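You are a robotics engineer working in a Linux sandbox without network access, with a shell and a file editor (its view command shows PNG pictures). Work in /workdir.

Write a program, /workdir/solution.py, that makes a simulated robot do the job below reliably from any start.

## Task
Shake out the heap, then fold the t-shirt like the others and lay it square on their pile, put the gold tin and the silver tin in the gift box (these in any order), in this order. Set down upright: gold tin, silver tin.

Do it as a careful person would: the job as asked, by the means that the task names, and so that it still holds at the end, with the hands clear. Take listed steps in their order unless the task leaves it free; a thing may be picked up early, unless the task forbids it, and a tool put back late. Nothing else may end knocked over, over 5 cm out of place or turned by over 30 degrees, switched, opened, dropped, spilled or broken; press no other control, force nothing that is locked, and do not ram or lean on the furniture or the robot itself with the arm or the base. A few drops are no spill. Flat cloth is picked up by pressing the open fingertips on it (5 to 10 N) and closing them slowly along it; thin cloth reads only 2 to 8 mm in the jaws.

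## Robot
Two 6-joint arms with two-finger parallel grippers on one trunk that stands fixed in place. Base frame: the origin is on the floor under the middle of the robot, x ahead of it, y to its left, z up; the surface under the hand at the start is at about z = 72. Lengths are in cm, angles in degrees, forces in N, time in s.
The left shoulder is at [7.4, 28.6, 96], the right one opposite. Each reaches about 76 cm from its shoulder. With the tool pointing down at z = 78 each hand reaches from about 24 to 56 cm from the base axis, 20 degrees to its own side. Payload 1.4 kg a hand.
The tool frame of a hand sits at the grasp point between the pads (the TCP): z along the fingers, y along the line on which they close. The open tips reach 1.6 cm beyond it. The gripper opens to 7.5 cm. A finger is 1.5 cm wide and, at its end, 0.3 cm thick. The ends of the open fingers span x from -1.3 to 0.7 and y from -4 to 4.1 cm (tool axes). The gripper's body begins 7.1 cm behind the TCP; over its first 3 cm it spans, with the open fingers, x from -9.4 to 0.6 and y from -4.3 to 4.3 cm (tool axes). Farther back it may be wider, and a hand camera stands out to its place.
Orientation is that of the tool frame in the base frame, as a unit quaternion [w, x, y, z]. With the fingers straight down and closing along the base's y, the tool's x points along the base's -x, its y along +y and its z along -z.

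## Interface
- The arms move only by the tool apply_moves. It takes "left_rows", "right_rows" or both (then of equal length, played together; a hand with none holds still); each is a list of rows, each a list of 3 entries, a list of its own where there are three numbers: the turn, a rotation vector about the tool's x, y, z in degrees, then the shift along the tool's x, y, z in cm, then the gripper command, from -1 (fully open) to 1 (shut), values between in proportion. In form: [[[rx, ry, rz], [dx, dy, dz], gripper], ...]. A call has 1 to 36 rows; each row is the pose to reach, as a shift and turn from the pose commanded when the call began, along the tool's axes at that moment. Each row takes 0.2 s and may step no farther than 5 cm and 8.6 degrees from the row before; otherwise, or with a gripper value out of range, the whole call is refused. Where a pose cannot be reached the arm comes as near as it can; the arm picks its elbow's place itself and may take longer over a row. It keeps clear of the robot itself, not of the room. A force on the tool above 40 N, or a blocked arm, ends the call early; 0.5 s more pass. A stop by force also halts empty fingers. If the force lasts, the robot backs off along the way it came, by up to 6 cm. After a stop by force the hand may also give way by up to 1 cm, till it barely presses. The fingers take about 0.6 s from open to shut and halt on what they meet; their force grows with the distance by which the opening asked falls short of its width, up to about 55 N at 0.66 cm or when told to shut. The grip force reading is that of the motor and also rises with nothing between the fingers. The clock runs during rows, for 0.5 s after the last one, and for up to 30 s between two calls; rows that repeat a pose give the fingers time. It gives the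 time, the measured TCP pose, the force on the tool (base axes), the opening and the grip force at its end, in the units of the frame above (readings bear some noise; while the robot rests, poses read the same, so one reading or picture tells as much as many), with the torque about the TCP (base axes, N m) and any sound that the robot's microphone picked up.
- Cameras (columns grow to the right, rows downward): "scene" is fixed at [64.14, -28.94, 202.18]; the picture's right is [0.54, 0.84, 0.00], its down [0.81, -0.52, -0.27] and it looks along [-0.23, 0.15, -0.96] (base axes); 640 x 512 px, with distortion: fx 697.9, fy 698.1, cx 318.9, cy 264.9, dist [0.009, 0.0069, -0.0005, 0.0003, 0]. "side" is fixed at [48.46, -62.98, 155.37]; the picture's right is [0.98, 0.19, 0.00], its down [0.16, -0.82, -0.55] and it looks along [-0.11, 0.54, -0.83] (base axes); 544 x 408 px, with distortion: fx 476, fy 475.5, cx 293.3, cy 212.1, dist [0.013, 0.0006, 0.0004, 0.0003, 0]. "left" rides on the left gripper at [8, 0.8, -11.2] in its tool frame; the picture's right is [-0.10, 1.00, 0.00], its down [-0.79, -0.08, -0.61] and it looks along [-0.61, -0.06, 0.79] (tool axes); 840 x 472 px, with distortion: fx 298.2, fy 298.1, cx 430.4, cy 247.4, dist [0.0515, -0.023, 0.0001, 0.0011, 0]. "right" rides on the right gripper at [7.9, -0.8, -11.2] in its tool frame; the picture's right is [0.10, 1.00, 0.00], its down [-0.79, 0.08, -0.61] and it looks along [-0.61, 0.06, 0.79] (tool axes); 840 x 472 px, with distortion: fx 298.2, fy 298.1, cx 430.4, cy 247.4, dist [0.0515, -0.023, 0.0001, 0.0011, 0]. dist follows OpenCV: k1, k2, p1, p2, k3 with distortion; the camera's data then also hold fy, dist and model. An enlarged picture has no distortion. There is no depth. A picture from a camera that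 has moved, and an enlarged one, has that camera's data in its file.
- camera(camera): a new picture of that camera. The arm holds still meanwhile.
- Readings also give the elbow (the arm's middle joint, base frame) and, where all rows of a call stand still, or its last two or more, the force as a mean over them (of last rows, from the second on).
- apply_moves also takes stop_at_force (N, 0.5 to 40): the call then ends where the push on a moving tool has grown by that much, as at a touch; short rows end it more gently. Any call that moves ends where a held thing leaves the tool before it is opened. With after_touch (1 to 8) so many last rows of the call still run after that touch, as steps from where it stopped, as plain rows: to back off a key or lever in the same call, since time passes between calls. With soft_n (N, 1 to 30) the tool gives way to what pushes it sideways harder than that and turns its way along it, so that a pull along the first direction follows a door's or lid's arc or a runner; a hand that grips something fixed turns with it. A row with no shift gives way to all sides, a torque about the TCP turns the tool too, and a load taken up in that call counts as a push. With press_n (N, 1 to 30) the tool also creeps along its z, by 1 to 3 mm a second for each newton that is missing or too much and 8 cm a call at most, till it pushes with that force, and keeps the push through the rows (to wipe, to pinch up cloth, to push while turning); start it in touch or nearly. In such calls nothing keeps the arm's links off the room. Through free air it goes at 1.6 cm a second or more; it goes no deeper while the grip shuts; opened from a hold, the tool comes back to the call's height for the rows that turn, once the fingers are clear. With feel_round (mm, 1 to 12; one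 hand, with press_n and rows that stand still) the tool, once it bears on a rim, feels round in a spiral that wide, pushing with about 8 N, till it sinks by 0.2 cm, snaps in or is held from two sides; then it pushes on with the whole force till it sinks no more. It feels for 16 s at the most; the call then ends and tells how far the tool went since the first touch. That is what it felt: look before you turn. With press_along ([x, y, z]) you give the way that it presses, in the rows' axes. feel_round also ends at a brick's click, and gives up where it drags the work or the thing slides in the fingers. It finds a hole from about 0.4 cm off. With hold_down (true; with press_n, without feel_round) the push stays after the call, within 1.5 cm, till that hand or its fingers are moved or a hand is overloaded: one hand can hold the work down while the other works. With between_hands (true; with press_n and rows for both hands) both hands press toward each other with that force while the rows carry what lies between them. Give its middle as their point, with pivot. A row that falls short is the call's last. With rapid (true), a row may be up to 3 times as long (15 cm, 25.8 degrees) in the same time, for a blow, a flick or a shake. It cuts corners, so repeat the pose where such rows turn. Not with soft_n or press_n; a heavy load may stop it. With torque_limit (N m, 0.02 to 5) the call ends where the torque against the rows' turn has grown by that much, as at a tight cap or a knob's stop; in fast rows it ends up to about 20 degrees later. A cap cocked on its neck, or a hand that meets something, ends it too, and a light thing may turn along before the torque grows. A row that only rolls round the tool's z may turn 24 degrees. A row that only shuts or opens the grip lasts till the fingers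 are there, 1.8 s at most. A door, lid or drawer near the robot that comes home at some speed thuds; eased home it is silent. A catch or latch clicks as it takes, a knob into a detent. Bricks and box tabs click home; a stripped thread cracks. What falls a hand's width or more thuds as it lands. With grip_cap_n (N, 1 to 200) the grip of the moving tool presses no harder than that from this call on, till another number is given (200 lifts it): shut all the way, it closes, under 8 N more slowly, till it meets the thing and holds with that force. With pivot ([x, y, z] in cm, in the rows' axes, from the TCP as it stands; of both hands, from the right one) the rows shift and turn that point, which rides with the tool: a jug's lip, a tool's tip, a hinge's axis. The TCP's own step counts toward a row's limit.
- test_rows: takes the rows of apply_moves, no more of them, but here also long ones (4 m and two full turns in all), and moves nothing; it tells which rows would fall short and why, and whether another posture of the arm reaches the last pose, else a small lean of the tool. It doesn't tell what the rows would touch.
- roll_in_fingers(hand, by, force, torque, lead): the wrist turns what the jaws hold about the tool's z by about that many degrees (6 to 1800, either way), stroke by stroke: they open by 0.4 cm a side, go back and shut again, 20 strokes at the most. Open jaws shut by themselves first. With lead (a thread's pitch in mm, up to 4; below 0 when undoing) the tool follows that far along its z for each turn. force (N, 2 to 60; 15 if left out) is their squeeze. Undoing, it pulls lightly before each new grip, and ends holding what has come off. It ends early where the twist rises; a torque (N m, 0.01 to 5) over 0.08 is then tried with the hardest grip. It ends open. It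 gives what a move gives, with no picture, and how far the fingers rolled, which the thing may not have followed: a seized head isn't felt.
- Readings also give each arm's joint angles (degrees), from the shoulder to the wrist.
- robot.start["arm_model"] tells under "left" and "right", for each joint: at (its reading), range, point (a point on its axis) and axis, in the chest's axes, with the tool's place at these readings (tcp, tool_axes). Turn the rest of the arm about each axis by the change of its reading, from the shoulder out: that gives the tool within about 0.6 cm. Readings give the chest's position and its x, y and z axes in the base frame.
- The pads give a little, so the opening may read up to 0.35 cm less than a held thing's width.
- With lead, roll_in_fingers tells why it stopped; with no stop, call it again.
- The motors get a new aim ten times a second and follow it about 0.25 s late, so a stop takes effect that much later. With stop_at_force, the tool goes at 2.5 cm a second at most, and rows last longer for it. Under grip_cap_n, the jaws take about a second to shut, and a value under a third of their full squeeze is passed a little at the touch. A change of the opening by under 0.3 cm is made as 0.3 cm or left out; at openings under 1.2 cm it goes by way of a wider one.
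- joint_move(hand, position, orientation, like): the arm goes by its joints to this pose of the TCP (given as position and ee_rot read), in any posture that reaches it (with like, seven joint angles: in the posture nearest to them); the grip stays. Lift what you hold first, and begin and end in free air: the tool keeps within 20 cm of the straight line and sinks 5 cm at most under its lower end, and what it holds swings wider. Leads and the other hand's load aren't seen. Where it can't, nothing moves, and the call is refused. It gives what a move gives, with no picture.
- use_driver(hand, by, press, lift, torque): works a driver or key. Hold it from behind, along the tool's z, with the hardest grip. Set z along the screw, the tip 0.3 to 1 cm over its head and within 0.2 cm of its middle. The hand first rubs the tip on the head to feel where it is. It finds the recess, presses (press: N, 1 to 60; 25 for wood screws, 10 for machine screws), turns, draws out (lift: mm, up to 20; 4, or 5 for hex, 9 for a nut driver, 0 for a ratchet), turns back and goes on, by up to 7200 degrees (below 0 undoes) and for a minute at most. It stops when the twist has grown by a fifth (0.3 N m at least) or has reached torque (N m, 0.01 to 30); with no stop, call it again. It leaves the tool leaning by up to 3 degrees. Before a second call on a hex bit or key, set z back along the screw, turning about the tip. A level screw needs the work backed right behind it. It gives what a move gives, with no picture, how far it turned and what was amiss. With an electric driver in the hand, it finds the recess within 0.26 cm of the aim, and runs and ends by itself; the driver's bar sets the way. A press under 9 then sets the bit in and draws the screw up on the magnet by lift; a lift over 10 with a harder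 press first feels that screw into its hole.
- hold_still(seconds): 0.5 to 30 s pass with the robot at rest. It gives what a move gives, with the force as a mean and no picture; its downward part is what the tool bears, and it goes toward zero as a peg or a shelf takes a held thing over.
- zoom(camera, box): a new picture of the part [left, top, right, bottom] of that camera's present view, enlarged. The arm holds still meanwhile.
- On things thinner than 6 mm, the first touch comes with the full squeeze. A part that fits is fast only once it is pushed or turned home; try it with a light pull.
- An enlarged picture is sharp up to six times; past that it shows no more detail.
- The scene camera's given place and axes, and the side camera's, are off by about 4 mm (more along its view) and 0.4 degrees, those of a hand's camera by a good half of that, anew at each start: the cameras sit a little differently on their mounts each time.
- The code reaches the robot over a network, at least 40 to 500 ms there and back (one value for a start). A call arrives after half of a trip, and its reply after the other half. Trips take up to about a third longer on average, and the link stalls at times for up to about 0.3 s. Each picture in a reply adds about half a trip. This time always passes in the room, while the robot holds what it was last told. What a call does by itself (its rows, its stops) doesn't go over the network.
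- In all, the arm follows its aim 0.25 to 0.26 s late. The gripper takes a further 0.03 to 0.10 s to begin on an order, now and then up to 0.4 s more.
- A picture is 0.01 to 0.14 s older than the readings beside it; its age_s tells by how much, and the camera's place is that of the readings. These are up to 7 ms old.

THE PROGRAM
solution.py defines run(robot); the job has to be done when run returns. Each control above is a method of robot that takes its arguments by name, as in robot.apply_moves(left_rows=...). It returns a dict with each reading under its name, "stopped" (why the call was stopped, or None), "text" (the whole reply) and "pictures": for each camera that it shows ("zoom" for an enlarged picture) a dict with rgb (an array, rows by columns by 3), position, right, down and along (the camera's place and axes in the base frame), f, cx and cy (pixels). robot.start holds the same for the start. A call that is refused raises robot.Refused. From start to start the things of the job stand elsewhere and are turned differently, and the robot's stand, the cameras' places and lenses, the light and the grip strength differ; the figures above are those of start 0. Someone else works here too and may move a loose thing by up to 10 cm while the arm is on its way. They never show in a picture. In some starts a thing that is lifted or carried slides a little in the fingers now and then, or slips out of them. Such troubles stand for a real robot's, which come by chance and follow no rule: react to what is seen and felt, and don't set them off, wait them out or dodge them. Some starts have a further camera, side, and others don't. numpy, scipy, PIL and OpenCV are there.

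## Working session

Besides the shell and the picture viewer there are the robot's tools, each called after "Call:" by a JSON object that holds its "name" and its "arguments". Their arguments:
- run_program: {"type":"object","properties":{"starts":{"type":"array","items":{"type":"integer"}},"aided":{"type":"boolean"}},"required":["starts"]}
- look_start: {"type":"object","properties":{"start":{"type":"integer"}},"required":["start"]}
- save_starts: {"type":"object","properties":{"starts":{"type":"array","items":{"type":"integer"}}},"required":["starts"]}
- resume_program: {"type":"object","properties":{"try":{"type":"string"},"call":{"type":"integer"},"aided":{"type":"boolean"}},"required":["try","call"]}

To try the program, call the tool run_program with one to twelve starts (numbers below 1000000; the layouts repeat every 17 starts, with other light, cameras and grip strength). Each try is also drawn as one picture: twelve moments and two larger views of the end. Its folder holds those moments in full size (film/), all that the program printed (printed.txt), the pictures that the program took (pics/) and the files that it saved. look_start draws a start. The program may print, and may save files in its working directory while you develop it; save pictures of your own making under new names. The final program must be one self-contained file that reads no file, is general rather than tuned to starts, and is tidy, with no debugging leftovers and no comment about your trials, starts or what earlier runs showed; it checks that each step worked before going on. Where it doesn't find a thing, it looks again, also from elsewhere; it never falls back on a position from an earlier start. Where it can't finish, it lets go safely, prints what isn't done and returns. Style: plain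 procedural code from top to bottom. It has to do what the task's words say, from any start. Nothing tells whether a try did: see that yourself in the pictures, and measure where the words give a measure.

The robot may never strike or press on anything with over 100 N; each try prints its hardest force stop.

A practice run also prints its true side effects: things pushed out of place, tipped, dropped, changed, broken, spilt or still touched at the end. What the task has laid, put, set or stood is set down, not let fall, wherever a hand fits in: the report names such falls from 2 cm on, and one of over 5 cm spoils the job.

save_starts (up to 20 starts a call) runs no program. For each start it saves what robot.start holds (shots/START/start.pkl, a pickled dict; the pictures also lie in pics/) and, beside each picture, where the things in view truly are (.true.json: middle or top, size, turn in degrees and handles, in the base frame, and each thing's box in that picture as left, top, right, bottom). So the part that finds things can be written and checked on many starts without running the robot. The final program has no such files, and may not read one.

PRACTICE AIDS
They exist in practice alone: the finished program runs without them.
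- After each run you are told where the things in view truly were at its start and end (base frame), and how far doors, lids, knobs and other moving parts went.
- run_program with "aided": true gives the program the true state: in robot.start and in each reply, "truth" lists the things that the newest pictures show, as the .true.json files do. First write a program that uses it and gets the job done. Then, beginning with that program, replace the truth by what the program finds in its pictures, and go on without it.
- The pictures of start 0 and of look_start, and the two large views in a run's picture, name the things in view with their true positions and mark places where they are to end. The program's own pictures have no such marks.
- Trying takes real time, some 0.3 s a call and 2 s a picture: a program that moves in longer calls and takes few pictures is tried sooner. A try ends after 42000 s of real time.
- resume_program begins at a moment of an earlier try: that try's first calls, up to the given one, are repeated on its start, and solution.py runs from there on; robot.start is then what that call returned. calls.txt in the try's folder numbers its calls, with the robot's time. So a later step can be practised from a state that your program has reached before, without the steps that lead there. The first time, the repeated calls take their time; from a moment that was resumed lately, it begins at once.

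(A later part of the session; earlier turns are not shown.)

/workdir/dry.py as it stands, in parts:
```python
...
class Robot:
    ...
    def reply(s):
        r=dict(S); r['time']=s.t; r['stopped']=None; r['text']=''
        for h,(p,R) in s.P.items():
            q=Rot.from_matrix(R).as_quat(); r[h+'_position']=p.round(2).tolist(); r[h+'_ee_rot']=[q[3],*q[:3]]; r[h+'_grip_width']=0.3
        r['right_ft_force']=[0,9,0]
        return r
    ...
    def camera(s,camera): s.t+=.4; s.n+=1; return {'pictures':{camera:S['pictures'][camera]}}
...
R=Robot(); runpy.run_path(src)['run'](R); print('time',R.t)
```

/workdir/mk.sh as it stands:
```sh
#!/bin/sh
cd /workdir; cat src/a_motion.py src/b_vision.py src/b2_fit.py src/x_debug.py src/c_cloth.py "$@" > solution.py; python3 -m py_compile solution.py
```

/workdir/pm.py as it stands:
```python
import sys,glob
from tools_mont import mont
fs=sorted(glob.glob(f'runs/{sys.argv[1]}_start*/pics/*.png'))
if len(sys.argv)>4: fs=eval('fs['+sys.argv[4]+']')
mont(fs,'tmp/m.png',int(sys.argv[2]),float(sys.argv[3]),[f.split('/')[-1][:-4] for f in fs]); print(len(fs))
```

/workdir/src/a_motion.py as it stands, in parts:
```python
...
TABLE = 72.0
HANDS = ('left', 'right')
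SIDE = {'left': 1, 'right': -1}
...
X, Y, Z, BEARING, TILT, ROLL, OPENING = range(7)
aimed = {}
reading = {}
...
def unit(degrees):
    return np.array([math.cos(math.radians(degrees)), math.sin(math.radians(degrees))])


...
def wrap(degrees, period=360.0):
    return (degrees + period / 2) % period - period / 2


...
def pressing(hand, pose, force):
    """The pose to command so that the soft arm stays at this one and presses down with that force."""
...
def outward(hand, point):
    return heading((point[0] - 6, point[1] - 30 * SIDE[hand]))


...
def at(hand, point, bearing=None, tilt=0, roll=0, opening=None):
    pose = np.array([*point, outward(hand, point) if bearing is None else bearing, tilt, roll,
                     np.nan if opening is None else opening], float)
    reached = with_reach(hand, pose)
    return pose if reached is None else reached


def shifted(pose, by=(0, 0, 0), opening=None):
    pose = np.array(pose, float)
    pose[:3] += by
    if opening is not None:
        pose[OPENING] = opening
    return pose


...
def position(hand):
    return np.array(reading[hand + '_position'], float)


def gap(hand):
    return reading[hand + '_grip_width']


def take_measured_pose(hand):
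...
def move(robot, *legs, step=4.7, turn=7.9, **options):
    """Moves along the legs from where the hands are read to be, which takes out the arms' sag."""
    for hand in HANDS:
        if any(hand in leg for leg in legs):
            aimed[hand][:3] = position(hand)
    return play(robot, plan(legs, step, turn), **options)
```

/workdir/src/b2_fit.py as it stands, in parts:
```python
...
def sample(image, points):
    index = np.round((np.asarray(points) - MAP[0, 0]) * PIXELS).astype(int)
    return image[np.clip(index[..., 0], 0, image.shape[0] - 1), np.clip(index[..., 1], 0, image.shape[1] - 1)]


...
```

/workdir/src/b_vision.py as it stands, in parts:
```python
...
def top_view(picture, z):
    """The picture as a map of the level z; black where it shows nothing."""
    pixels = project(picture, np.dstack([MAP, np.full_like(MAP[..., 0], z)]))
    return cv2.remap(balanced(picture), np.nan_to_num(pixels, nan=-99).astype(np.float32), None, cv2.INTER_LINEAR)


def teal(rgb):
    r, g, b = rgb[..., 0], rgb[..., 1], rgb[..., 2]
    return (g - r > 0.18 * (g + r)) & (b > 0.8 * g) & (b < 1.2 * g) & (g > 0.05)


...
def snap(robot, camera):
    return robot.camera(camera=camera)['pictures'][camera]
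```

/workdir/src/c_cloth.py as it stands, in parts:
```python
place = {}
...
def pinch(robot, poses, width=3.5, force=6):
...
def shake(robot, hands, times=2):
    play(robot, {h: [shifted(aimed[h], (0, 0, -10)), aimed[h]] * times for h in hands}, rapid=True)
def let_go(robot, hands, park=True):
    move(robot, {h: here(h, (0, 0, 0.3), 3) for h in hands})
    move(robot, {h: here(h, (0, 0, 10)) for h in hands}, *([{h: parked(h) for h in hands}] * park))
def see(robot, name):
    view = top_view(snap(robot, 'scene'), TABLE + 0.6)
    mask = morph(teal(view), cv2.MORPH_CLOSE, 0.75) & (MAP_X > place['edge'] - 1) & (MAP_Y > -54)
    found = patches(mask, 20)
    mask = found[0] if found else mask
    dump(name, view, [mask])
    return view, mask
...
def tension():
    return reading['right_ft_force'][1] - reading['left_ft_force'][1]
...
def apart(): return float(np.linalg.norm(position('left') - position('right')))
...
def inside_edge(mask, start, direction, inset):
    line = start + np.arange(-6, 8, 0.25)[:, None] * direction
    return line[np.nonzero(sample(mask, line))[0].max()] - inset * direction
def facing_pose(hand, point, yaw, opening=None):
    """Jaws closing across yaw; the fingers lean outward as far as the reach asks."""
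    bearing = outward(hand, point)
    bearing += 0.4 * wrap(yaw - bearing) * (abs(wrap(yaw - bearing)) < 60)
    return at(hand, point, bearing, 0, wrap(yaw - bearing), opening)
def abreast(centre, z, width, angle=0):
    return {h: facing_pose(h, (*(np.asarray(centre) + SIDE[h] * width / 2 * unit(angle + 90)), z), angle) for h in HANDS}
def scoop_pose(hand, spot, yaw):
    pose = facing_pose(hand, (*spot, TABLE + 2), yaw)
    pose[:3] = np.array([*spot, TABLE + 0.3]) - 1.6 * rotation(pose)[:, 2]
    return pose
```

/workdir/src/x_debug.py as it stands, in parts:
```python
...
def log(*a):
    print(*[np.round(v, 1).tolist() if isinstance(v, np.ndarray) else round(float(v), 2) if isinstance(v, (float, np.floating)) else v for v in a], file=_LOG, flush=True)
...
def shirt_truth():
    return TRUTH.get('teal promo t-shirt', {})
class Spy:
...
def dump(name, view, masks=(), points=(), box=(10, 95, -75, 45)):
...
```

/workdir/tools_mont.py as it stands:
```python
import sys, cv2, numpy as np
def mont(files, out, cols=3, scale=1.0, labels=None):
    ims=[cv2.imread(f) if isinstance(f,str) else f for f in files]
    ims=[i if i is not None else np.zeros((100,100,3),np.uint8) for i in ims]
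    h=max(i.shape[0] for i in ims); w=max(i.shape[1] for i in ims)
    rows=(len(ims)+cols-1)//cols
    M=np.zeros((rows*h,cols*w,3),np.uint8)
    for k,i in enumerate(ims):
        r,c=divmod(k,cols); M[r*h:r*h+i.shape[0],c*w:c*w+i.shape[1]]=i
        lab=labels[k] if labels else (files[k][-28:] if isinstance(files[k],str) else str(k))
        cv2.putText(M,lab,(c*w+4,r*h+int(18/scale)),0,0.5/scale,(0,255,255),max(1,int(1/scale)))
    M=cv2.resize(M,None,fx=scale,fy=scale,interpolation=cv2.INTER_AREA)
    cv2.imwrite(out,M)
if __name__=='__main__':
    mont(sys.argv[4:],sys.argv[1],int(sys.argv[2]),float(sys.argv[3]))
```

Call:
{"name": "resume_program", "arguments": {"try": "013_start11", "call": 82, "aided": true}}

```text
start 11: the program ran to its end; ended at 200 s after 19 calls; force stops 0; side effects: none; picture: runs/021_start11/film.png
truly, at the start (base frame, cm): teal promo t-shirt middle [56.3, -47.1, 75.6], its own corners (two of the hem, then the upper outer ends) [[55.9, -54.5, 72.3], [54.2, -45.9, 74.0], [66.4, -45.6, 72.1], [48.6, -52.5, 72.1]], the middle of its top edge [61.1, -37.8, 72.3], 17% lying open; gold tin middle [42.8, -5.8, 75.3], turned -90.0 degrees; gift box top [56.3, -9.4, 72.8], turned -90.0 degrees; silver tin middle [42.8, -13.2, 75.3], turned -90.0 degrees; barcode reader clear key middle [41.6, 18.8, 76.3], slid to -0.0 (shut 0.0, open 0.2); barcode reader power key middle [43.0, 21.2, 76.3], slid to -0.0 (shut 0.0, open 0.2); barcode reader middle [44.0, 19.0, 74.2], turned -30.0 degrees; gift tray middle [50.3, -9.5, 72.5], turned -90.0 degrees; gift box middle [56.3, -9.4, 74.9], turned -90.0 degrees
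truly, at the end (base frame, cm): teal promo t-shirt middle [56.1, -15.6, 73.1], its own corners (two of the hem, then the upper outer ends) [[64.1, -29.2, 72.2], [45.3, -4.8, 72.1], [40.5, 0.0, 72.1], [63.6, -35.7, 74.4]], the middle of its top edge [45.9, -24.1, 72.2], 47% lying open; gold tin middle [63.8, 13.8, 75.3], turned -94.0 degrees; gift box top [74.9, 13.0, 72.8], turned -92.0 degrees; silver tin middle [61.4, 9.6, 75.3], turned -91.0 degrees; barcode reader power key middle [43.0, 21.2, 76.3], slid to -0.0 (shut 0.0, open 0.2); barcode reader clear key middle [41.6, 18.8, 76.3], slid to -0.0 (shut 0.0, open 0.2); barcode reader middle [44.0, 19.0, 74.2], turned -30.0 degrees; strawberry wafer pack middle [62.0, 33.5, 73.1], turned -86.0 degrees; folded teal t-shirt middle [56.3, -74.2, 77.8], turned -77.0 degrees
truly, parts that move: barcode reader clear key slides from 0 (shut) to 2 (open) mm: -0 at the start, -0 to -0 on the way, -0 at the end; barcode reader power key slides from 0 (shut) to 2 (open) mm: -0 at the start, -0 to -0 on the way, -0 at the end
```

```bash
cd /workdir; cut -c1-230 runs/021_start11/log.txt; python3 pm.py 021 3 0.75
```

```text
1  t=165.4 real 11 n 4  l [39.0, 0.0, 93.0] b-25 t4 err[-0.6, -0.6, -0.2] 2deg F[-1.9, -0.5, -0.9] w0.26 | r [39.0, -34.0, 93.0] b-4 t0 err[-0.4, 0.6, -0.3] 2deg F[-1.4, 1.5, -0.7] w0.29
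tension 2.0 32.84
2  camera side
3  t=168.5 real 32 n 11  l [60.0, -0.8, 76.0] b-18 t34 err[-0.4, 0.2, 0.3] 2deg F[-2.7, 0.0, -0.5] w0.26 | r [60.0, -33.2, 76.0] b-2 t16 err[-0.1, 0.1, 0.7] 2deg F[-0.5, 0.6, -0.5] w0.29
4  t=169.3 real 40 n 1  l [60.0, -1.0, 75.0] b-18 t34 err[0.4, 0.1, 0.7] 2deg F[-3.6, 0.9, 0.8] w0.26 | r [60.0, -33.0, 75.0] b-2 t16 err[0.4, -0.1, 0.4] 2deg F[0.7, 1.2, -0.6] w0.29
5 let_go t=170.2 real 47 n 1  l [60.4, -0.9, 76.0] b-18 t34 err[0.3, 0.8, -0.5] 1deg F[-1.1, 0.2, 0.2] w2.94 | r [60.4, -33.1, 75.7] b-2 t16 err[0.0, -0.3, -0.3] 1deg F[-0.9, 1.0, 0.0] w2.99
6 let_go t=173.9 real 58 n 15  l [28.0, 40.0, 100.0] b24 t0 err[-0.4, 0.1, -0.3] 2deg F[0.0, 0.0, -1.5] w2.94 | r [22.0, -54.0, 100.0] b-56 t0 err[-0.2, -0.9, -1.1] 1deg F[0.6, -0.8, 0.6] w2.99
7 see camera scene [[62, -34, 72], [62, 0, 73], [58, 3, 74], [49, -36, 72]] neck [63.7, -17.3, 72.2] open 0.48
8  camera side
spots {'left': (np.float64(41.55), np.float64(0.09999999999999998)), 'right': (np.float64(41.55), np.float64(-33.35))}
9 pinch t=177.4 real 62 n 12  l [41.6, 0.1, 77.9] b-24 t0 err[0.4, 0.4, 0.3] 1deg F[-2.8, 2.9, 0.9] w3.85 | r [41.6, -33.4, 77.9] b-3 t0 err[0.2, 0.1, 1.0] 1deg F[0.2, 0.4, 0.7] w3.90
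10 pinch t=185.8 real 145 n 10  l [41.6, 0.1, 75.9] b-24 t0 err[-0.3, -0.2, -1.0] 1deg F[0.5, -0.3, 0.2] w0.21 | r [41.6, -33.4, 75.9] b-3 t0 err[-0.6, 0.6, -1.1] 2deg F[0.4, 0.1, 0.0] w0.29
11  t=188.1 real 160 n 8  l [44.0, 0.8, 103.0] b-23 t24 err[0.1, -1.2, -1.1] 1deg F[0.4, -1.5, -1.2] w0.21 | r [44.0, -34.8, 103.0] b-4 t14 err[0.3, 0.6, -0.4] 3deg F[-2.2, 1.6, -1.4] w0.29
tension 3.1 33.86
12  camera side
13  t=190.3 real 177 n 7  l [31.1, -7.6, 100.0] b-56 t10 err[0.9, -0.4, 0.8] 2deg F[1.8, -3.9, 0.3] w0.21 | r [46.2, -39.9, 100.0] b2 t10 err[-0.7, 0.3, 0.9] 3deg F[-2.3, 3.0, -0.4] w0.29
14  camera side
15  t=194.0 real 207 n 14  l [52.6, 0.8, 75.5] b-9 t14 err[-0.6, 0.7, 1.3] 1deg F[-2.6, 0.8, 0.3] w0.21 | r [66.4, -28.8, 75.5] b11 t30 err[0.1, -0.3, 0.6] 2deg F[-4.3, 0.3, 0.1] w0.29
16 let_go t=195.4 real 217 n 1  l [52.0, 1.5, 77.1] b-9 t14 err[-0.1, 0.6, -0.3] 1deg F[-0.8, 0.8, 0.6] w3.02 | r [66.5, -29.0, 76.4] b11 t30 err[0.2, -0.2, -0.2] 1deg F[-1.5, 0.2, 0.2] w2.99
17 let_go t=199.0 real 227 n 15  l [28.0, 40.0, 100.0] b24 t0 err[-0.4, 0.3, -0.0] 2deg F[-0.1, -0.3, -0.2] w3.02 | r [22.0, -54.0, 100.0] b-56 t0 err[0.3, -0.8, -0.2] 1deg F[0.1, -0.5, -0.3] w2.99
18 see camera scene [[64, -29, 72], [45, -5, 72], [40, 0, 72], [64, -36, 74]] neck [45.9, -24.1, 72.2] open 0.47
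19  camera side
8
```

View /workdir/tmp/m.png

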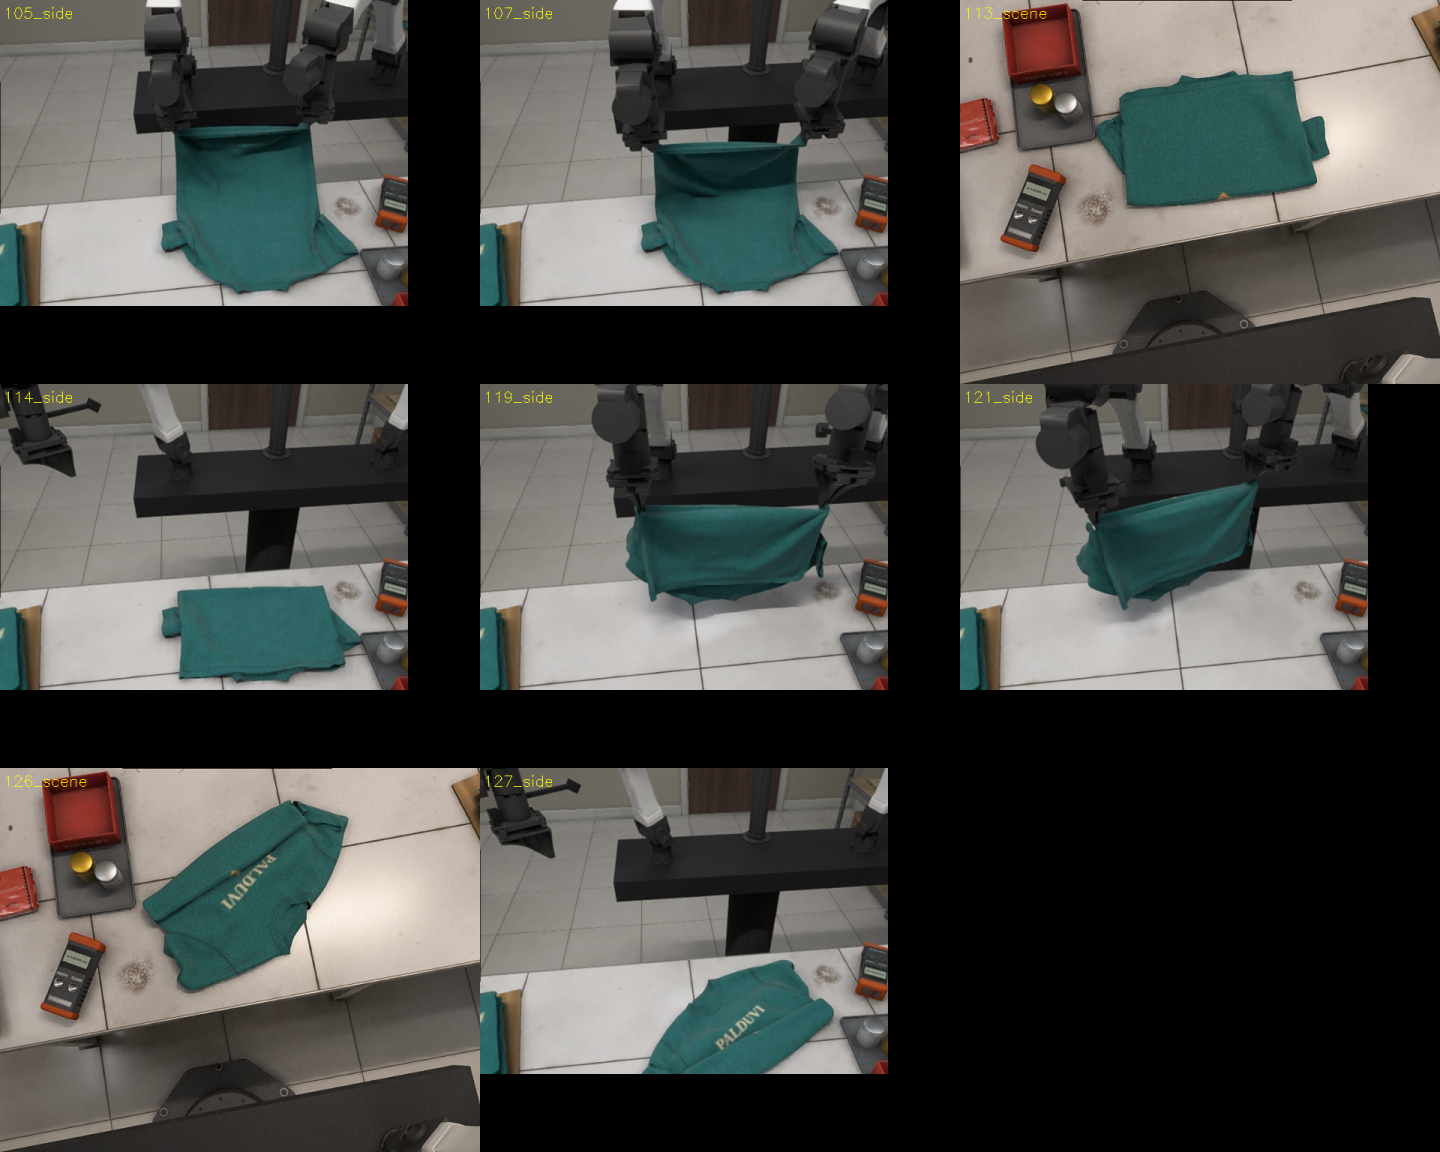

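```bash
cd /workdir
cat > src/e18.py <<'E'


def run(robot):
    robot = Spy(robot); reading.update(robot.start); place['edge'] = 33
    for h in HANDS: take_measured_pose(h); aimed[h][OPENING] = 0
    m = -17
    width = 37; phi = 25; F = np.array([60.5, -13]); d = unit(phi)
    move(robot, abreast((42, m), 90, width - 3), abreast(F - 30 * d, 101, width, phi), {**abreast(F - 30 * d, 101, width, phi), 'rows': 3}, step=4)
    log('tension', tension(), apart()); snap(robot, 'side')
    move(robot, abreast(F - 30 * d, 98, width, phi), abreast(F - 17 * d, 87, width, phi), step=2.5)
    snap(robot, 'side')
    move(robot, abreast(F - 5 * d, 76, width, phi), abreast(F - 2 * d, 74.5, width - 1, phi), abreast(F, 74.2, width - 3.5, phi), step=2.5)
    snap(robot, 'side')
    let_go(robot, HANDS)
    view, mask = see(robot, 'flipped'); snap(robot, 'side')
    neck = np.array(shirt_truth()['neck'][:2]); n = unit(phi + 90)
    spots = {'left': inside_edge(mask, neck + 10.75 * n + 22 * d, d, 1.0), 'right': inside_edge(mask, neck + 10.75 * n + 2 * d, -d, 1.5)}
    log('spots', *spots.values())
    if not pinch(robot, {h: scoop_pose(h, s, phi - 90) for h, s in spots.items()}, 5): return
    width = apart() + 3; c = (spots['left'] + spots['right']) / 2
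    move(robot, abreast(c, 84, width - 2, phi - 90), abreast((46, -12), 100, width, -30), abreast((44, -12), 115, width), step=3)
    log('tension', tension(), apart()); snap(robot, 'side')
    shake(robot, HANDS, 1)
    snap(robot, 'side')
    far = 60; w = 23
    move(robot, abreast((far - 19, -12), 72 + w + 18, width), abreast((far, -12), 72 + w, width), step=2.5)
    snap(robot, 'side')
    move(robot, abreast((far - 14, -12), 82, width - 0.5), abreast((far - 20, -12), 76, width - 2), abreast((far - 22, -12), 74.8, width - 3), step=2.5)
    let_go(robot, HANDS)
    view, mask = see(robot, 'packet'); snap(robot, 'side')
E
./mk.sh src/e18.py && python3 dry.py 11
```

```text
Traceback (most recent call last):
  File "/workdir/dry.py", line 36, in <module>
    R=Robot(); runpy.run_path(src)['run'](R); print('time',R.t)
               ~~~~~~~~~~~~~~~~~~~~~~~~~~^^^
  File "/workdir/solution.py", line 500, in run
    spots = {'left': inside_edge(mask, neck + 10.75 * n + 22 * d, d, 1.0), 'right': inside_edge(mask, neck + 10.75 * n + 2 * d, -d, 1.5)}
                     ~~~~~~~~~~~^^^^^^^^^^^^^^^^^^^^^^^^^^^^^^^^^^^^^^^^^
  File "/workdir/solution.py", line 472, in inside_edge
    return line[np.nonzero(sample(mask, line))[0].max()] - inset * direction
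                ~~~~~~~~~~~~~~~~~~~~~~~~~~~~~~~~~~~~~^^
ValueError: zero-size array to reduction operation maximum which has no identity
```

Call:
{"name": "resume_program", "arguments": {"try": "021_start11", "call": 92, "aided": true}}

```text
start 11: the program ran to its end; ended at 231 s after 23 calls; force stops 0; side effects: none; picture: runs/022_start11/film.png
truly, at the start (base frame, cm): teal promo t-shirt middle [56.3, -47.1, 75.6], its own corners (two of the hem, then the upper outer ends) [[55.9, -54.5, 72.3], [54.2, -45.9, 74.0], [66.4, -45.6, 72.1], [48.6, -52.5, 72.1]], the middle of its top edge [61.1, -37.8, 72.3], 17% lying open; gold tin middle [42.8, -5.8, 75.3], turned -90.0 degrees; gift box top [56.3, -9.4, 72.8], turned -90.0 degrees; silver tin middle [42.8, -13.2, 75.3], turned -90.0 degrees; barcode reader clear key middle [41.6, 18.8, 76.3], slid to -0.0 (shut 0.0, open 0.2); barcode reader power key middle [43.0, 21.2, 76.3], slid to -0.0 (shut 0.0, open 0.2); barcode reader middle [44.0, 19.0, 74.2], turned -30.0 degrees; gift tray middle [50.3, -9.5, 72.5], turned -90.0 degrees; gift box middle [56.3, -9.4, 74.9], turned -90.0 degrees
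truly, at the end (base frame, cm): teal promo t-shirt middle [47.3, -7.9, 73.3], its own corners (two of the hem, then the upper outer ends) [[44.9, 0.2, 72.2], [52.0, 8.3, 72.2], [47.7, -20.3, 72.1], [53.0, -14.4, 72.2]], the middle of its top edge [48.1, -25.4, 72.2], 40% lying open; gold tin middle [63.8, 13.8, 75.3], turned -94.0 degrees; gift box top [74.9, 13.0, 72.8], turned -92.0 degrees; silver tin middle [61.4, 9.6, 75.3], turned -91.0 degrees; barcode reader power key middle [43.0, 21.2, 76.3], slid to -0.0 (shut 0.0, open 0.2); barcode reader clear key middle [41.6, 18.8, 76.3], slid to -0.0 (shut 0.0, open 0.2); barcode reader middle [44.0, 19.0, 74.2], turned -30.0 degrees; strawberry wafer pack middle [62.0, 33.5, 73.1], turned -86.0 degrees
truly, parts that move: barcode reader clear key slides from 0 (shut) to 2 (open) mm: -0 at the start, -0 to -0 on the way, -0 at the end; barcode reader power key slides from 0 (shut) to 2 (open) mm: -0 at the start, -0 to -0 on the way, -0 at the end
```

```bash
cd /workdir; cut -c1-230 runs/022_start11/log.txt; python3 pm.py 022 3 0.75
```

```text
1  t=189.1 real 25 n 13  l [25.5, -8.9, 101.0] b-63 t10 err[0.8, -1.6, -0.5] 1deg F[1.7, -2.8, -0.3] w0.21 | r [41.1, -42.4, 101.0] b-2 t8 err[-0.1, 0.9, -0.4] 4deg F[-0.7, 2.3, -1.1] w0.29
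tension 5.1 34.39
2  camera side
3  t=191.8 real 44 n 9  l [37.3, -3.4, 87.0] b-47 t0 err[0.2, -0.8, 1.4] 5deg F[-0.9, -1.6, 0.0] w0.21 | r [52.9, -37.0, 87.0] b5 t4 err[-0.7, 0.7, 1.1] 5deg F[-5.2, 3.4, -0.5] w0.29
4  camera side
5  t=194.6 real 68 n 10  l [53.4, 2.2, 74.2] b-8 t14 err[-0.1, 0.6, 1.1] 4deg F[1.2, -2.5, 0.7] w0.21 | r [67.6, -28.2, 74.2] b11 t34 err[0.8, -0.4, 0.7] 3deg F[1.1, 1.9, 0.1] w0.29
6  camera side
7 let_go t=196.2 real 83 n 1  l [53.3, 2.8, 75.6] b-8 t14 err[-0.3, 1.3, -0.7] 1deg F[0.2, 0.7, 0.8] w3.02 | r [68.4, -28.6, 75.2] b11 t34 err[0.2, -0.9, -0.3] 1deg F[0.5, 0.3, 1.0] w2.99
8 let_go t=199.8 real 96 n 15  l [28.0, 40.0, 100.0] b24 t0 err[-0.6, 0.4, -0.8] 2deg F[-0.5, -0.1, -0.5] w3.02 | r [22.0, -54.0, 100.0] b-56 t0 err[0.1, -0.8, -0.3] 0deg F[-0.6, 1.7, -0.3] w2.99
9 see camera scene [[63, -30, 73], [44, -4, 72], [40, 0, 72], [71, -36, 72]] neck [46.0, -24.6, 72.2] open 0.53
10  camera side
spots [61.8, -5.3] [41.7, -14.8]
11 pinch t=204.7 real 102 n 15  l [61.1, -4.6, 77.5] b-45 t44 err[0.6, 0.6, 0.3] 1deg F[-0.7, 0.2, 0.8] w5.12 | r [41.7, -14.8, 77.9] b23 t0 err[0.2, 0.2, 0.6] 1deg F[-0.4, -0.8, 0.5] w4.89
12 pinch t=213.7 real 200 n 14  l [61.1, -4.6, 75.5] b-45 t44 err[0.9, -0.7, 0.3] 3deg F[1.1, 0.0, 2.2] w0.34 | r [41.7, -14.8, 75.9] b23 t0 err[-0.4, -0.0, -1.3] 1deg F[0.3, 0.0, -0.7] w0.23
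13  t=217.8 real 230 n 17  l [44.0, 0.9, 115.0] b-22 t46 err[-0.9, -0.9, -2.0] 2deg F[0.4, -0.8, -0.9] w0.34 | r [44.0, -24.9, 115.0] b5 t34 err[0.2, 0.1, -0.1] 1deg F[-1.6, 0.2, -2.4] w0.23
tension 1.0 24.84
14  camera side
15 shake t=219.1 real 242 n 2  l [44.0, 0.9, 115.0] b-22 t46 err[-1.3, -0.5, -0.1] 1deg F[-0.9, 1.3, -0.3] w0.21 | r [44.0, -24.9, 115.0] b5 t34 err[-0.3, 0.2, 1.0] 1deg F[-0.3, 0.7, -1.0] w0.23
16  camera side
17  t=222.6 real 264 n 13  l [60.0, 0.9, 95.0] b-17 t42 err[-0.5, -0.1, -0.8] 1deg F[-2.8, 1.1, -0.9] w0.21 | r [60.0, -24.9, 95.0] b3 t28 err[0.3, 0.4, -0.1] 1deg F[-4.7, -0.1, -2.1] w0.23
18  camera side
19  t=226.2 real 293 n 13  l [38.0, -0.6, 74.8] b-26 t0 err[1.3, 0.6, 0.5] 1deg F[2.2, -1.0, 3.7] w0.21 | r [38.0, -23.4, 74.8] b7 t0 err[0.4, -0.3, -0.7] 2deg F[2.4, 0.5, -0.3] w0.23
20 let_go t=227.6 real 305 n 1  l [39.3, 0.0, 75.6] b-26 t0 err[-0.3, 0.4, -0.5] 0deg F[0.9, -0.6, 0.2] w3.02 | r [38.4, -23.7, 74.4] b7 t0 err[-0.3, -0.3, -0.2] 1deg F[0.9, -1.0, -0.3] w3.04
21 let_go t=230.8 real 314 n 13  l [28.0, 40.0, 100.0] b24 t0 err[-0.5, -0.6, 0.3] 2deg F[-0.7, -0.2, -0.7] w3.02 | r [22.0, -54.0, 100.0] b-56 t0 err[0.2, -0.1, 0.3] 0deg F[-0.5, 0.5, -0.2] w3.04
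22 see camera scene [[45, 0, 72], [52, 8, 72], [48, -20, 72], [53, -14, 72]] neck [48.1, -25.4, 72.2] open 0.4
23  camera side
10
```

View /workdir/tmp/m.png

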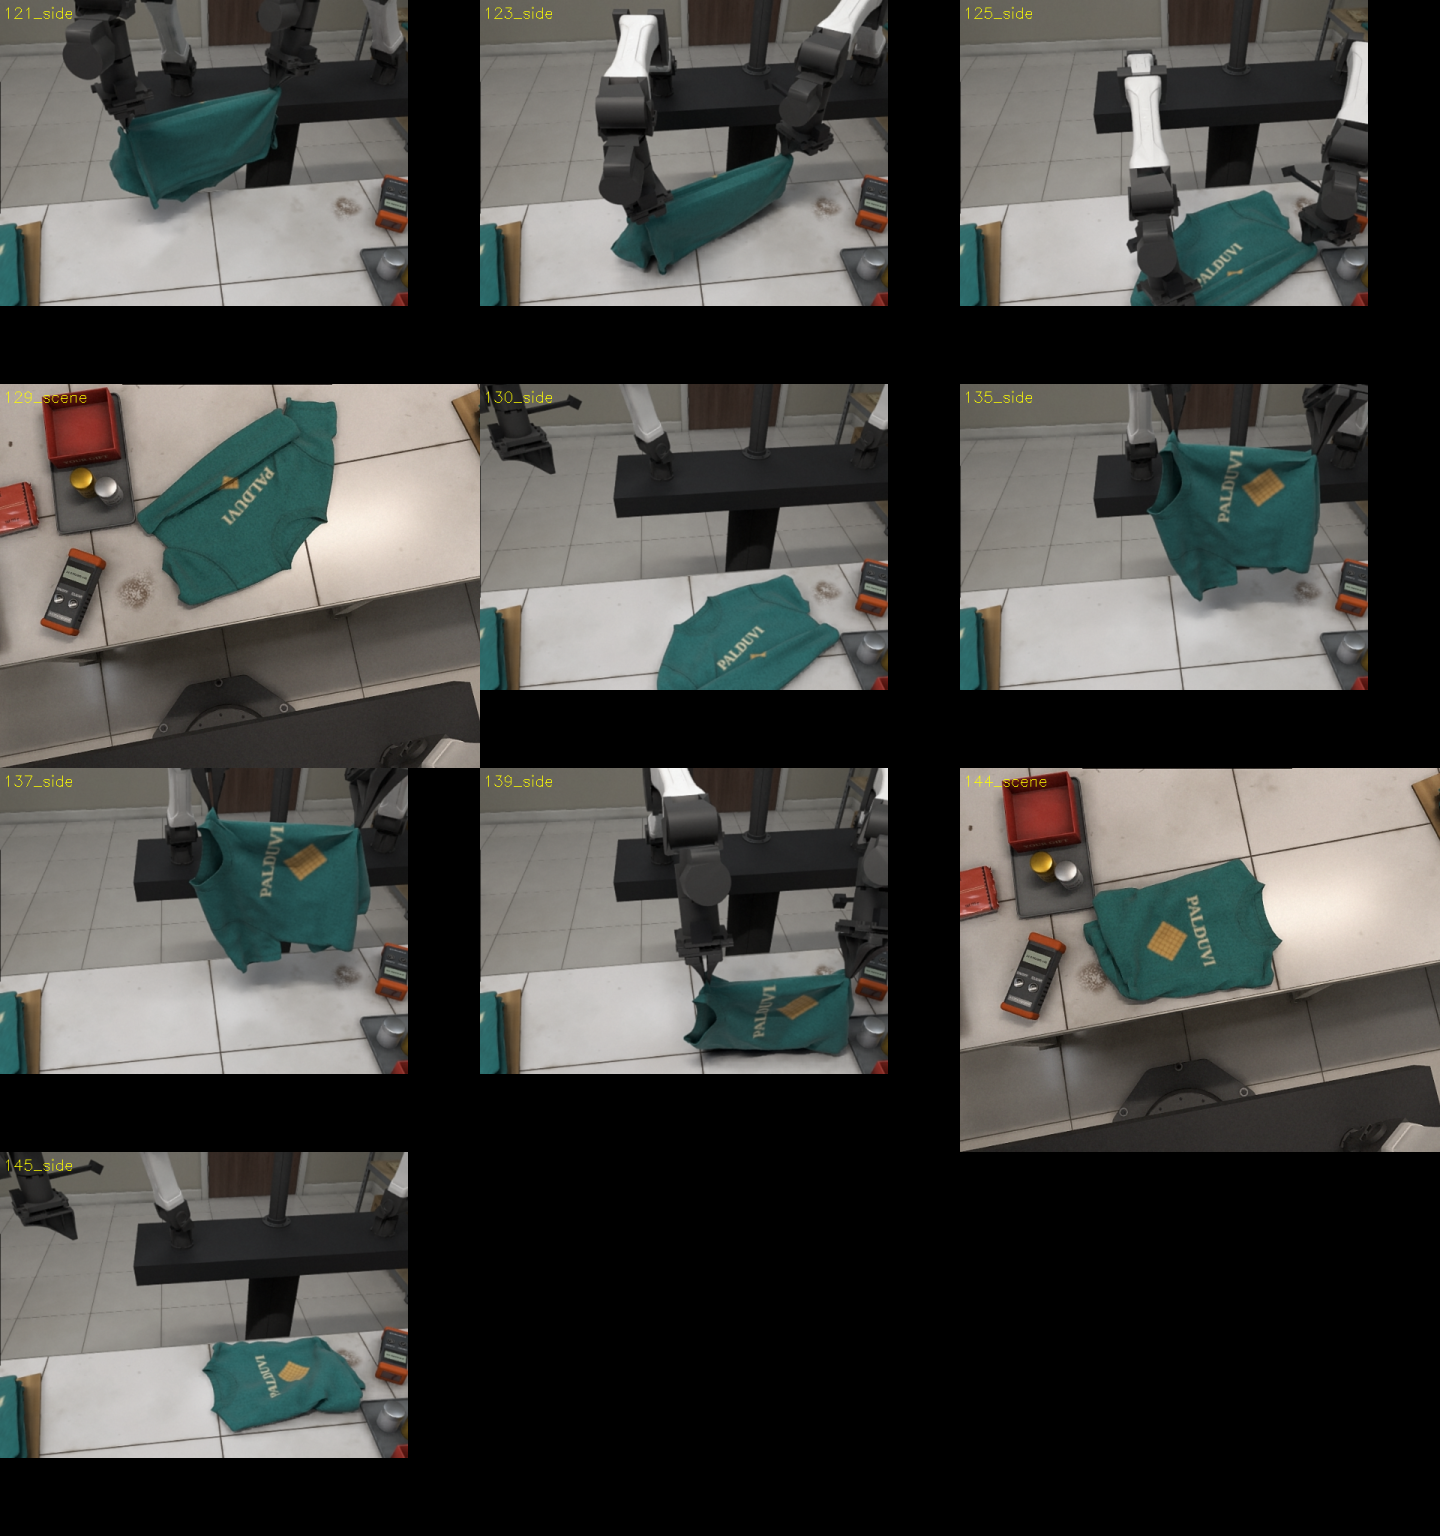

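```bash
cd /workdir
python3 - <<'E'
s=open('src/c_cloth.py').read()
s=s.replace('''def facing_pose(hand, point, yaw, opening=None):
    """Jaws closing across yaw; the fingers lean outward as far as the reach asks."""
    bearing = outward(hand, point)
    bearing += 0.4 * wrap(yaw - bearing) * (abs(wrap(yaw - bearing)) < 60)
''','''def facing_pose(hand, point, yaw, opening=None):
    """Jaws closing across yaw; the fingers lean outward as far as the reach asks."""
    bearing = outward(hand, point)
''')
s=s.replace('''def abreast(centre, z, width, angle=0):
    return {h: facing_pose(h, (*(np.asarray(centre) + SIDE[h] * width / 2 * unit(angle + 90)), z), angle) for h in HANDS}''','''def abreast(centre, z, width, angle=0, jaws=0):
    return {h: facing_pose(h, (*(np.asarray(centre) + SIDE[h] * width / 2 * unit(angle + 90)), z), angle - SIDE[h] * jaws) for h in HANDS}''')
s+='''
def edge_seen(robot, hand, spot, normal):
    """How far beyond the spot the cloth ends along the normal, by the hand's camera."""
    view = top_view(snap(robot, hand), TABLE + 0.4)
    cloth = teal(view); bare = (view.min(2) > 0.25) & ~cloth
    out = unit(normal); steps = np.arange(-4, 4.01, 0.25); found = []
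    for aside in np.arange(-1.5, 1.6, 0.5):
        line = spot + aside * unit(normal + 90) + steps[:, None] * out
        c, b = sample(cloth, line), sample(bare, line)
        ends = [k for k in range(1, len(steps) - 3) if c[k - 1] and c[k] and not c[k + 1:k + 4].any() and b[k + 1:k + 4].any()]
        if ends: found.append(steps[ends[-1]] + 0.125)
    log('edge', hand, np.array(found))
    dump('edge' + hand, view, [cloth], [spot], (spot[0] - 10, spot[0] + 10, spot[1] - 10, spot[1] + 10))
    return float(np.median(found)) if len(found) >= 2 else 0.0
def scoop(robot, edges, yaws, bite=2.0, width=4.0, force=6):
    """edges: hand -> (point on the edge, outward normal)"""
    def poses(extra): return {h: scoop_pose(h, p + (extra[h] + width / 2 - bite[h]) * unit(n), yaws[h]) for h, (p, n) in edges.items()}
    bite = bite if isinstance(bite, dict) else {h: bite for h in edges}
    first = poses({h: 0 for h in edges})
    move(robot, {h: shifted(p, (0, 0, 9), 7) for h, p in first.items()}, {h: shifted(p, (0, 0, 4), 7) for h, p in first.items()})
    final = poses({h: edge_seen(robot, h, *e) for h, e in edges.items()})
    move(robot, {h: shifted(p, (0, 0, 2), width) for h, p in final.items()})
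    pressed = {h: shifted(pressing(h, p, force), opening=width) for h, p in final.items()}
    move(robot, {h: shifted(p, opening=width) for h, p in final.items()}, pressed, pressed,
         {**{h: shifted(p, opening=1.4) for h, p in pressed.items()}, 'rows': 3},
         {h: shifted(p, opening=0) for h, p in pressed.items()},
         {h: shifted(p, (0, 0, 2), 0) for h, p in final.items()}, step=2.5)
    return all(gap(h) > 0.08 for h in edges)
'''
open('src/c_cloth.py','w').write(s)
E
cat > src/e19.py <<'E'


def run(robot):
    robot = Spy(robot); reading.update(robot.start); place['edge'] = 33
    for h in HANDS: take_measured_pose(h)
    m = -17
    if not scoop(robot, {'left': (np.array([39.75, -1.2]), 180), 'right': (np.array([39.75, -32.0]), 180)}, {'left': -90, 'right': 90}): return
    for h in HANDS: snap(robot, h)
    width = apart() + 3; phi = 25; F = np.array([60.5, -13]); d = unit(phi)
    def hold(c, z, w, a=phi): return abreast(c, z, w, a, 90)
    move(robot, hold((42, m), 90, width - 2, 0), hold(F - 28 * d, 102, width), {**hold(F - 28 * d, 102, width), 'rows': 3}, step=4)
    log('tension', tension(), apart()); snap(robot, 'side')
    move(robot, hold(F - 28 * d, 99, width), hold(F - 4 * d, 76, width), hold(F - 2 * d, 74.5, width - 1), hold(F, 74.2, width - 3), step=2.5)
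    snap(robot, 'side')
    let_go(robot, HANDS)
    view, mask = see(robot, 'flipped'); snap(robot, 'side')
    neck = np.array(shirt_truth()['neck'][:2]); n = unit(phi + 90)
    edges = {'left': (inside_edge(mask, neck + 10.75 * n + 22 * d, d, 0), phi), 'right': (inside_edge(mask, neck + 10.75 * n + 2 * d, -d, 0), phi + 180)}
    log('spots', edges)
    if not scoop(robot, edges, {h: phi - 90 for h in HANDS}, {'left': 2.5, 'right': 4}, 5.5): return
    for h in HANDS: snap(robot, h)
    width = apart() + 3; c = (edges['left'][0] + edges['right'][0]) / 2
    move(robot, abreast(c, 84, width - 2, phi - 90), abreast((46, -14), 100, width, -30), abreast((44, -14), 115, width), step=3)
    log('tension', tension(), apart()); snap(robot, 'side')
    far = 60; w = 23
    move(robot, abreast((far - 19, -14), 72 + w + 18, width), abreast((far, -14), 72 + w, width), step=2.5)
    snap(robot, 'side')
    move(robot, abreast((far - 14, -14), 82, width - 0.5), abreast((far - 20, -14), 76, width - 2), abreast((far - 22, -14), 74.8, width - 3), step=2.5)
    let_go(robot, HANDS)
    view, mask = see(robot, 'packet'); snap(robot, 'side')
E
./mk.sh src/e19.py && python3 dry.py 11 2>&1 | tail -3
```

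```text
    return umr_maximum(a, axis, None, out, keepdims, initial, where)
ValueError: zero-size array to reduction operation maximum which has no identity
```

Call:
{"name": "resume_program", "arguments": {"try": "021_start11", "call": 88, "aided": true}}

```text
start 11: the program crashed; ended at 201 s after 15 calls; force stops 0; side effects: promo tee on the floor; picture: runs/023_start11/film.png
truly, at the start (base frame, cm): teal promo t-shirt middle [56.3, -47.1, 75.6], its own corners (two of the hem, then the upper outer ends) [[55.9, -54.5, 72.3], [54.2, -45.9, 74.0], [66.4, -45.6, 72.1], [48.6, -52.5, 72.1]], the middle of its top edge [61.1, -37.8, 72.3], 17% lying open; gold tin middle [42.8, -5.8, 75.3], turned -90.0 degrees; gift box top [56.3, -9.4, 72.8], turned -90.0 degrees; silver tin middle [42.8, -13.2, 75.3], turned -90.0 degrees; barcode reader clear key middle [41.6, 18.8, 76.3], slid to -0.0 (shut 0.0, open 0.2); barcode reader power key middle [43.0, 21.2, 76.3], slid to -0.0 (shut 0.0, open 0.2); barcode reader middle [44.0, 19.0, 74.2], turned -30.0 degrees; gift tray middle [50.3, -9.5, 72.5], turned -90.0 degrees; gift box middle [56.3, -9.4, 74.9], turned -90.0 degrees
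truly, at the end (base frame, cm): teal promo t-shirt middle [26.8, -36.4, 1.9], its own corners (two of the hem, then the upper outer ends) [[28.8, -35.8, 6.1], [42.8, -39.0, 0.5], [33.7, -43.9, 0.1], [7.1, -33.3, 0.1]], the middle of its top edge [24.3, -38.4, 5.8], 28% lying open; gold tin middle [63.8, 13.8, 75.3], turned -94.0 degrees; gift box top [74.9, 13.0, 72.8], turned -92.0 degrees; silver tin middle [61.4, 9.6, 75.3], turned -91.0 degrees; barcode reader clear key middle [41.6, 18.8, 76.3], slid to -0.0 (shut 0.0, open 0.2); barcode reader power key middle [43.0, 21.2, 76.3], slid to -0.0 (shut 0.0, open 0.2); barcode reader middle [44.0, 19.0, 74.2], turned -30.0 degrees
truly, parts that move: barcode reader clear key slides from 0 (shut) to 2 (open) mm: -0 at the start, -0 to -0 on the way, -0 at the end; barcode reader power key slides from 0 (shut) to 2 (open) mm: -0 at the start, -0 to -0 on the way, -0 at the end
Traceback (most recent call last):
  File "solution.py", line 528, in run
    edges = {'left': (inside_edge(mask, neck + 10.75 * n + 22 * d, d, 0), phi), 'right': (inside_edge(mask, neck + 10.75 * n + 2 * d, -d, 0), phi + 180)}
                      ~~~~~~~~~~~^^^^^^^^^^^^^^^^^^^^^^^^^^^^^^^^^^^^^^^
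  File "solution.py", line 472, in inside_edge
    return line[np.nonzero(sample(mask, line))[0].max()] - inset * direction
                ~~~~~~~~~~~~~~~~~~~~~~~~~~~~~~~~~~~~~^^
ValueError: zero-size array to reduction operation maximum which has no identity
```

```bash
cd /workdir; cut -c1-200 runs/023_start11/log.txt; python3 pm.py 023 4 0.5
```

```text
1 scoop t=179.2 real 3 n 21  l [39.8, -1.2, 77.9] b-43 t0 err[0.2, 0.5, 0.0] 1deg F[0.6, -0.2, 0.4] w6.94 | r [39.8, -32.0, 77.9] b-3 t0 err[0.1, 0.1, 0.9] 1deg F[0.4, -1.1, 0.6] w7.10
2 edge_seen<scoop camera left
edge left [-1.4, -1.1, -0.9, -0.6, -0.6, -0.6, -0.4]
3 edge_seen<scoop camera right
edge right [0.4, 0.1, 0.1, 0.1]
4 scoop t=181.2 real 11 n 1  l [40.4, -1.2, 75.9] b-42 t0 err[-0.5, 0.6, -0.4] 2deg F[-0.8, 0.8, -0.5] w3.95 | r [39.6, -32.0, 75.9] b-3 t0 err[0.0, 0.1, -0.1] 0deg F[0.3, 0.1, 1.2] w3.98
5 scoop t=193.8 real 135 n 9  l [40.4, -1.2, 75.9] b-42 t0 err[0.3, -0.2, -1.1] 2deg F[3.6, -2.1, -0.5] w0.31 | r [39.6, -32.0, 75.9] b-3 t0 err[-0.2, -0.0, -0.9] 0deg F[0.7, -0.1, 0.3] w0.44
6  camera left
7  camera right
8  t=196.9 real 162 n 13  l [28.0, -9.6, 102.0] b-61 t18 err[1.5, -1.6, -1.2] 3deg F[0.2, 0.7, -1.7] w0.29 | r [42.2, -40.1, 102.0] b-16 t0 err[0.0, 1.6, -2.4] 5deg F[0.1, -0.1, -1.5] w0.42
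    TEXT left hand out of reach, approached as far as the arm can: row 10 (row 10: joint 4 at its end (1 is at the shoulder); short by 1.2 cm and 2.0 degrees) | right hand out of reach, approached as 
tension -0.8 30.07
9  camera side
10  t=198.3 real 173 n 19  l [54.0, 0.9, 74.2] b-31 t18 err[-25.9, -10.1, 26.0] 8deg F[0.3, 0.5, -1.6] w0.29 | r [67.0, -26.9, 74.2] b3 t18 err[-24.8, -11.7, 25.6] 20deg F[-0.3, 0.6, -1.1] w0.42
    TEXT right hand out of reach, approached as far as the arm can: row 1 (row 1: joint 6 at its end (1 is at the shoulder); short by 0.7 cm and 0.0 degrees)
11  camera side
12 let_go t=199.6 real 182 n 2  l [28.1, -9.2, 100.5] b-59 t14 err[0.2, -0.4, 0.9] 2deg F[0.7, -1.8, 0.2] w2.96 | r [42.2, -38.6, 100.1] b110 t-8 err[0.3, -0.2, 0.4] 1deg F[1.6, 0.2, 0.1] w3.02
13 let_go t=200.6 real 192 n 30  l [28.0, 40.0, 100.0] b24 t0 err[0.1, -48.9, 7.4] 94deg F[-0.3, 1.7, -1.0] w2.96 | r [22.0, -54.0, 100.0] b-56 t0 err[20.3, 15.0, 4.7] 166deg F[-1.2, -0.1, -0.9] w3.02
    TEXT right hand out of reach, approached as far as the arm can: row 2 (row 2: joint 4 at its end (1 is at the shoulder); short by 2.4 cm and 0.0 degrees)
14 see camera scene [[29, -36, 6], [43, -39, 0], [34, -44, 0], [7, -33, 0]] neck [24.3, -38.3, 5.9] open 0.28
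15  camera side
8
```

View /workdir/tmp/m.png

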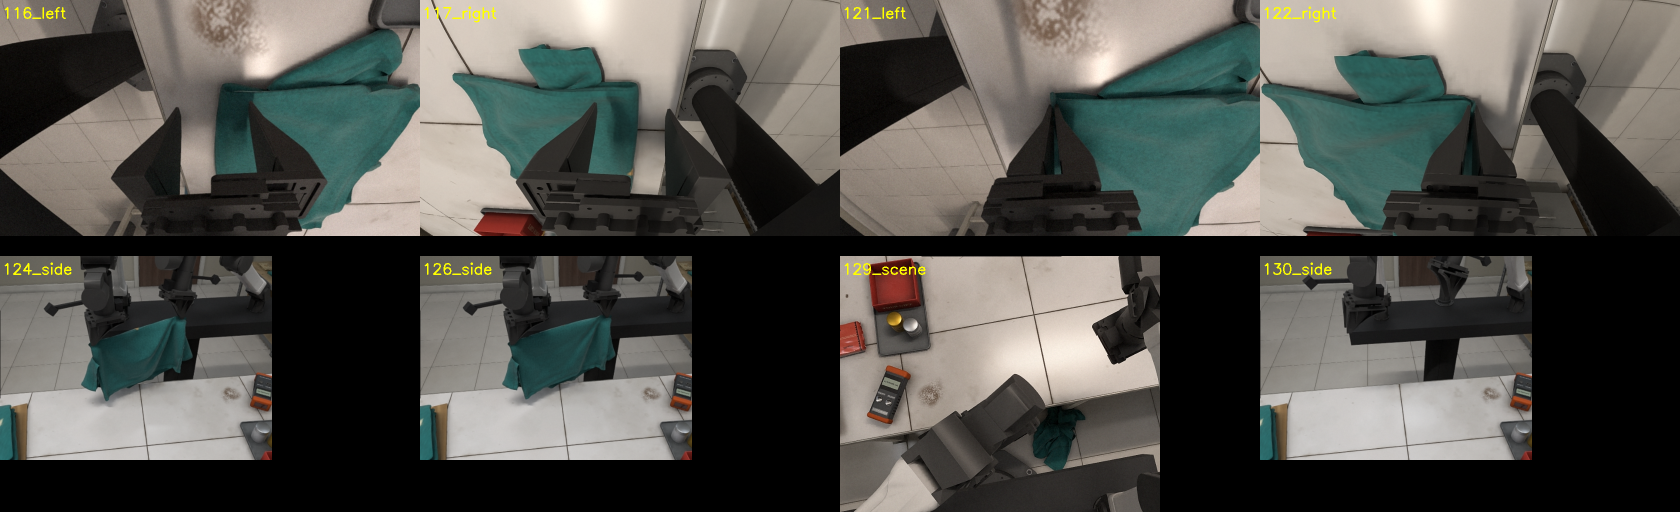

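```bash
cd /workdir
python3 - <<'E'
s=open('src/c_cloth.py').read()
s=s.replace("return at(hand, point, bearing, 0, wrap(yaw - bearing), opening)","return at(hand, point, bearing, 0, np.clip(wrap(yaw - bearing), -102, 102), opening)")
open('src/c_cloth.py','w').write(s)
s=open('src/e19.py').read()
a=s.index("    if not scoop(robot, {'left'"); b=s.index("    width = apart() + 3; phi")
s=s[:a]+"    for h in HANDS: aimed[h] = scoop_pose(h, position(h)[:2], -90 * SIDE[h]); aimed[h][OPENING] = 0\n"+s[b:]
s=s.replace("F - 28 * d","F - 26 * d")
open('src/e19.py','w').write(s)
s=open('dry.py').read()
s=s.replace("R=Robot(); runpy.run_path(src)['run'](R); print('time',R.t)","""R=Robot()
if len(sys.argv)>2:
    for h,v in zip(('left','right'),json.loads(sys.argv[2])):
        G=runpy.run_path(src); p=G['facing_pose'](h,v[:3],v[3]); R.P[h]=(p[:3],G['rotation'](p))
    R.start=R.reply()
try: runpy.run_path(src)['run'](R)
except ValueError as e: print('ValueError',e)
print('time',R.t)""")
open('dry.py','w').write(s)
E
./mk.sh src/e19.py && python3 dry.py 11 '[[40.4,-1.2,75,-90],[39.6,-32,75,90]]'
```

```text
ValueError zero-size array to reduction operation maximum which has no identity
time 15.8
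```

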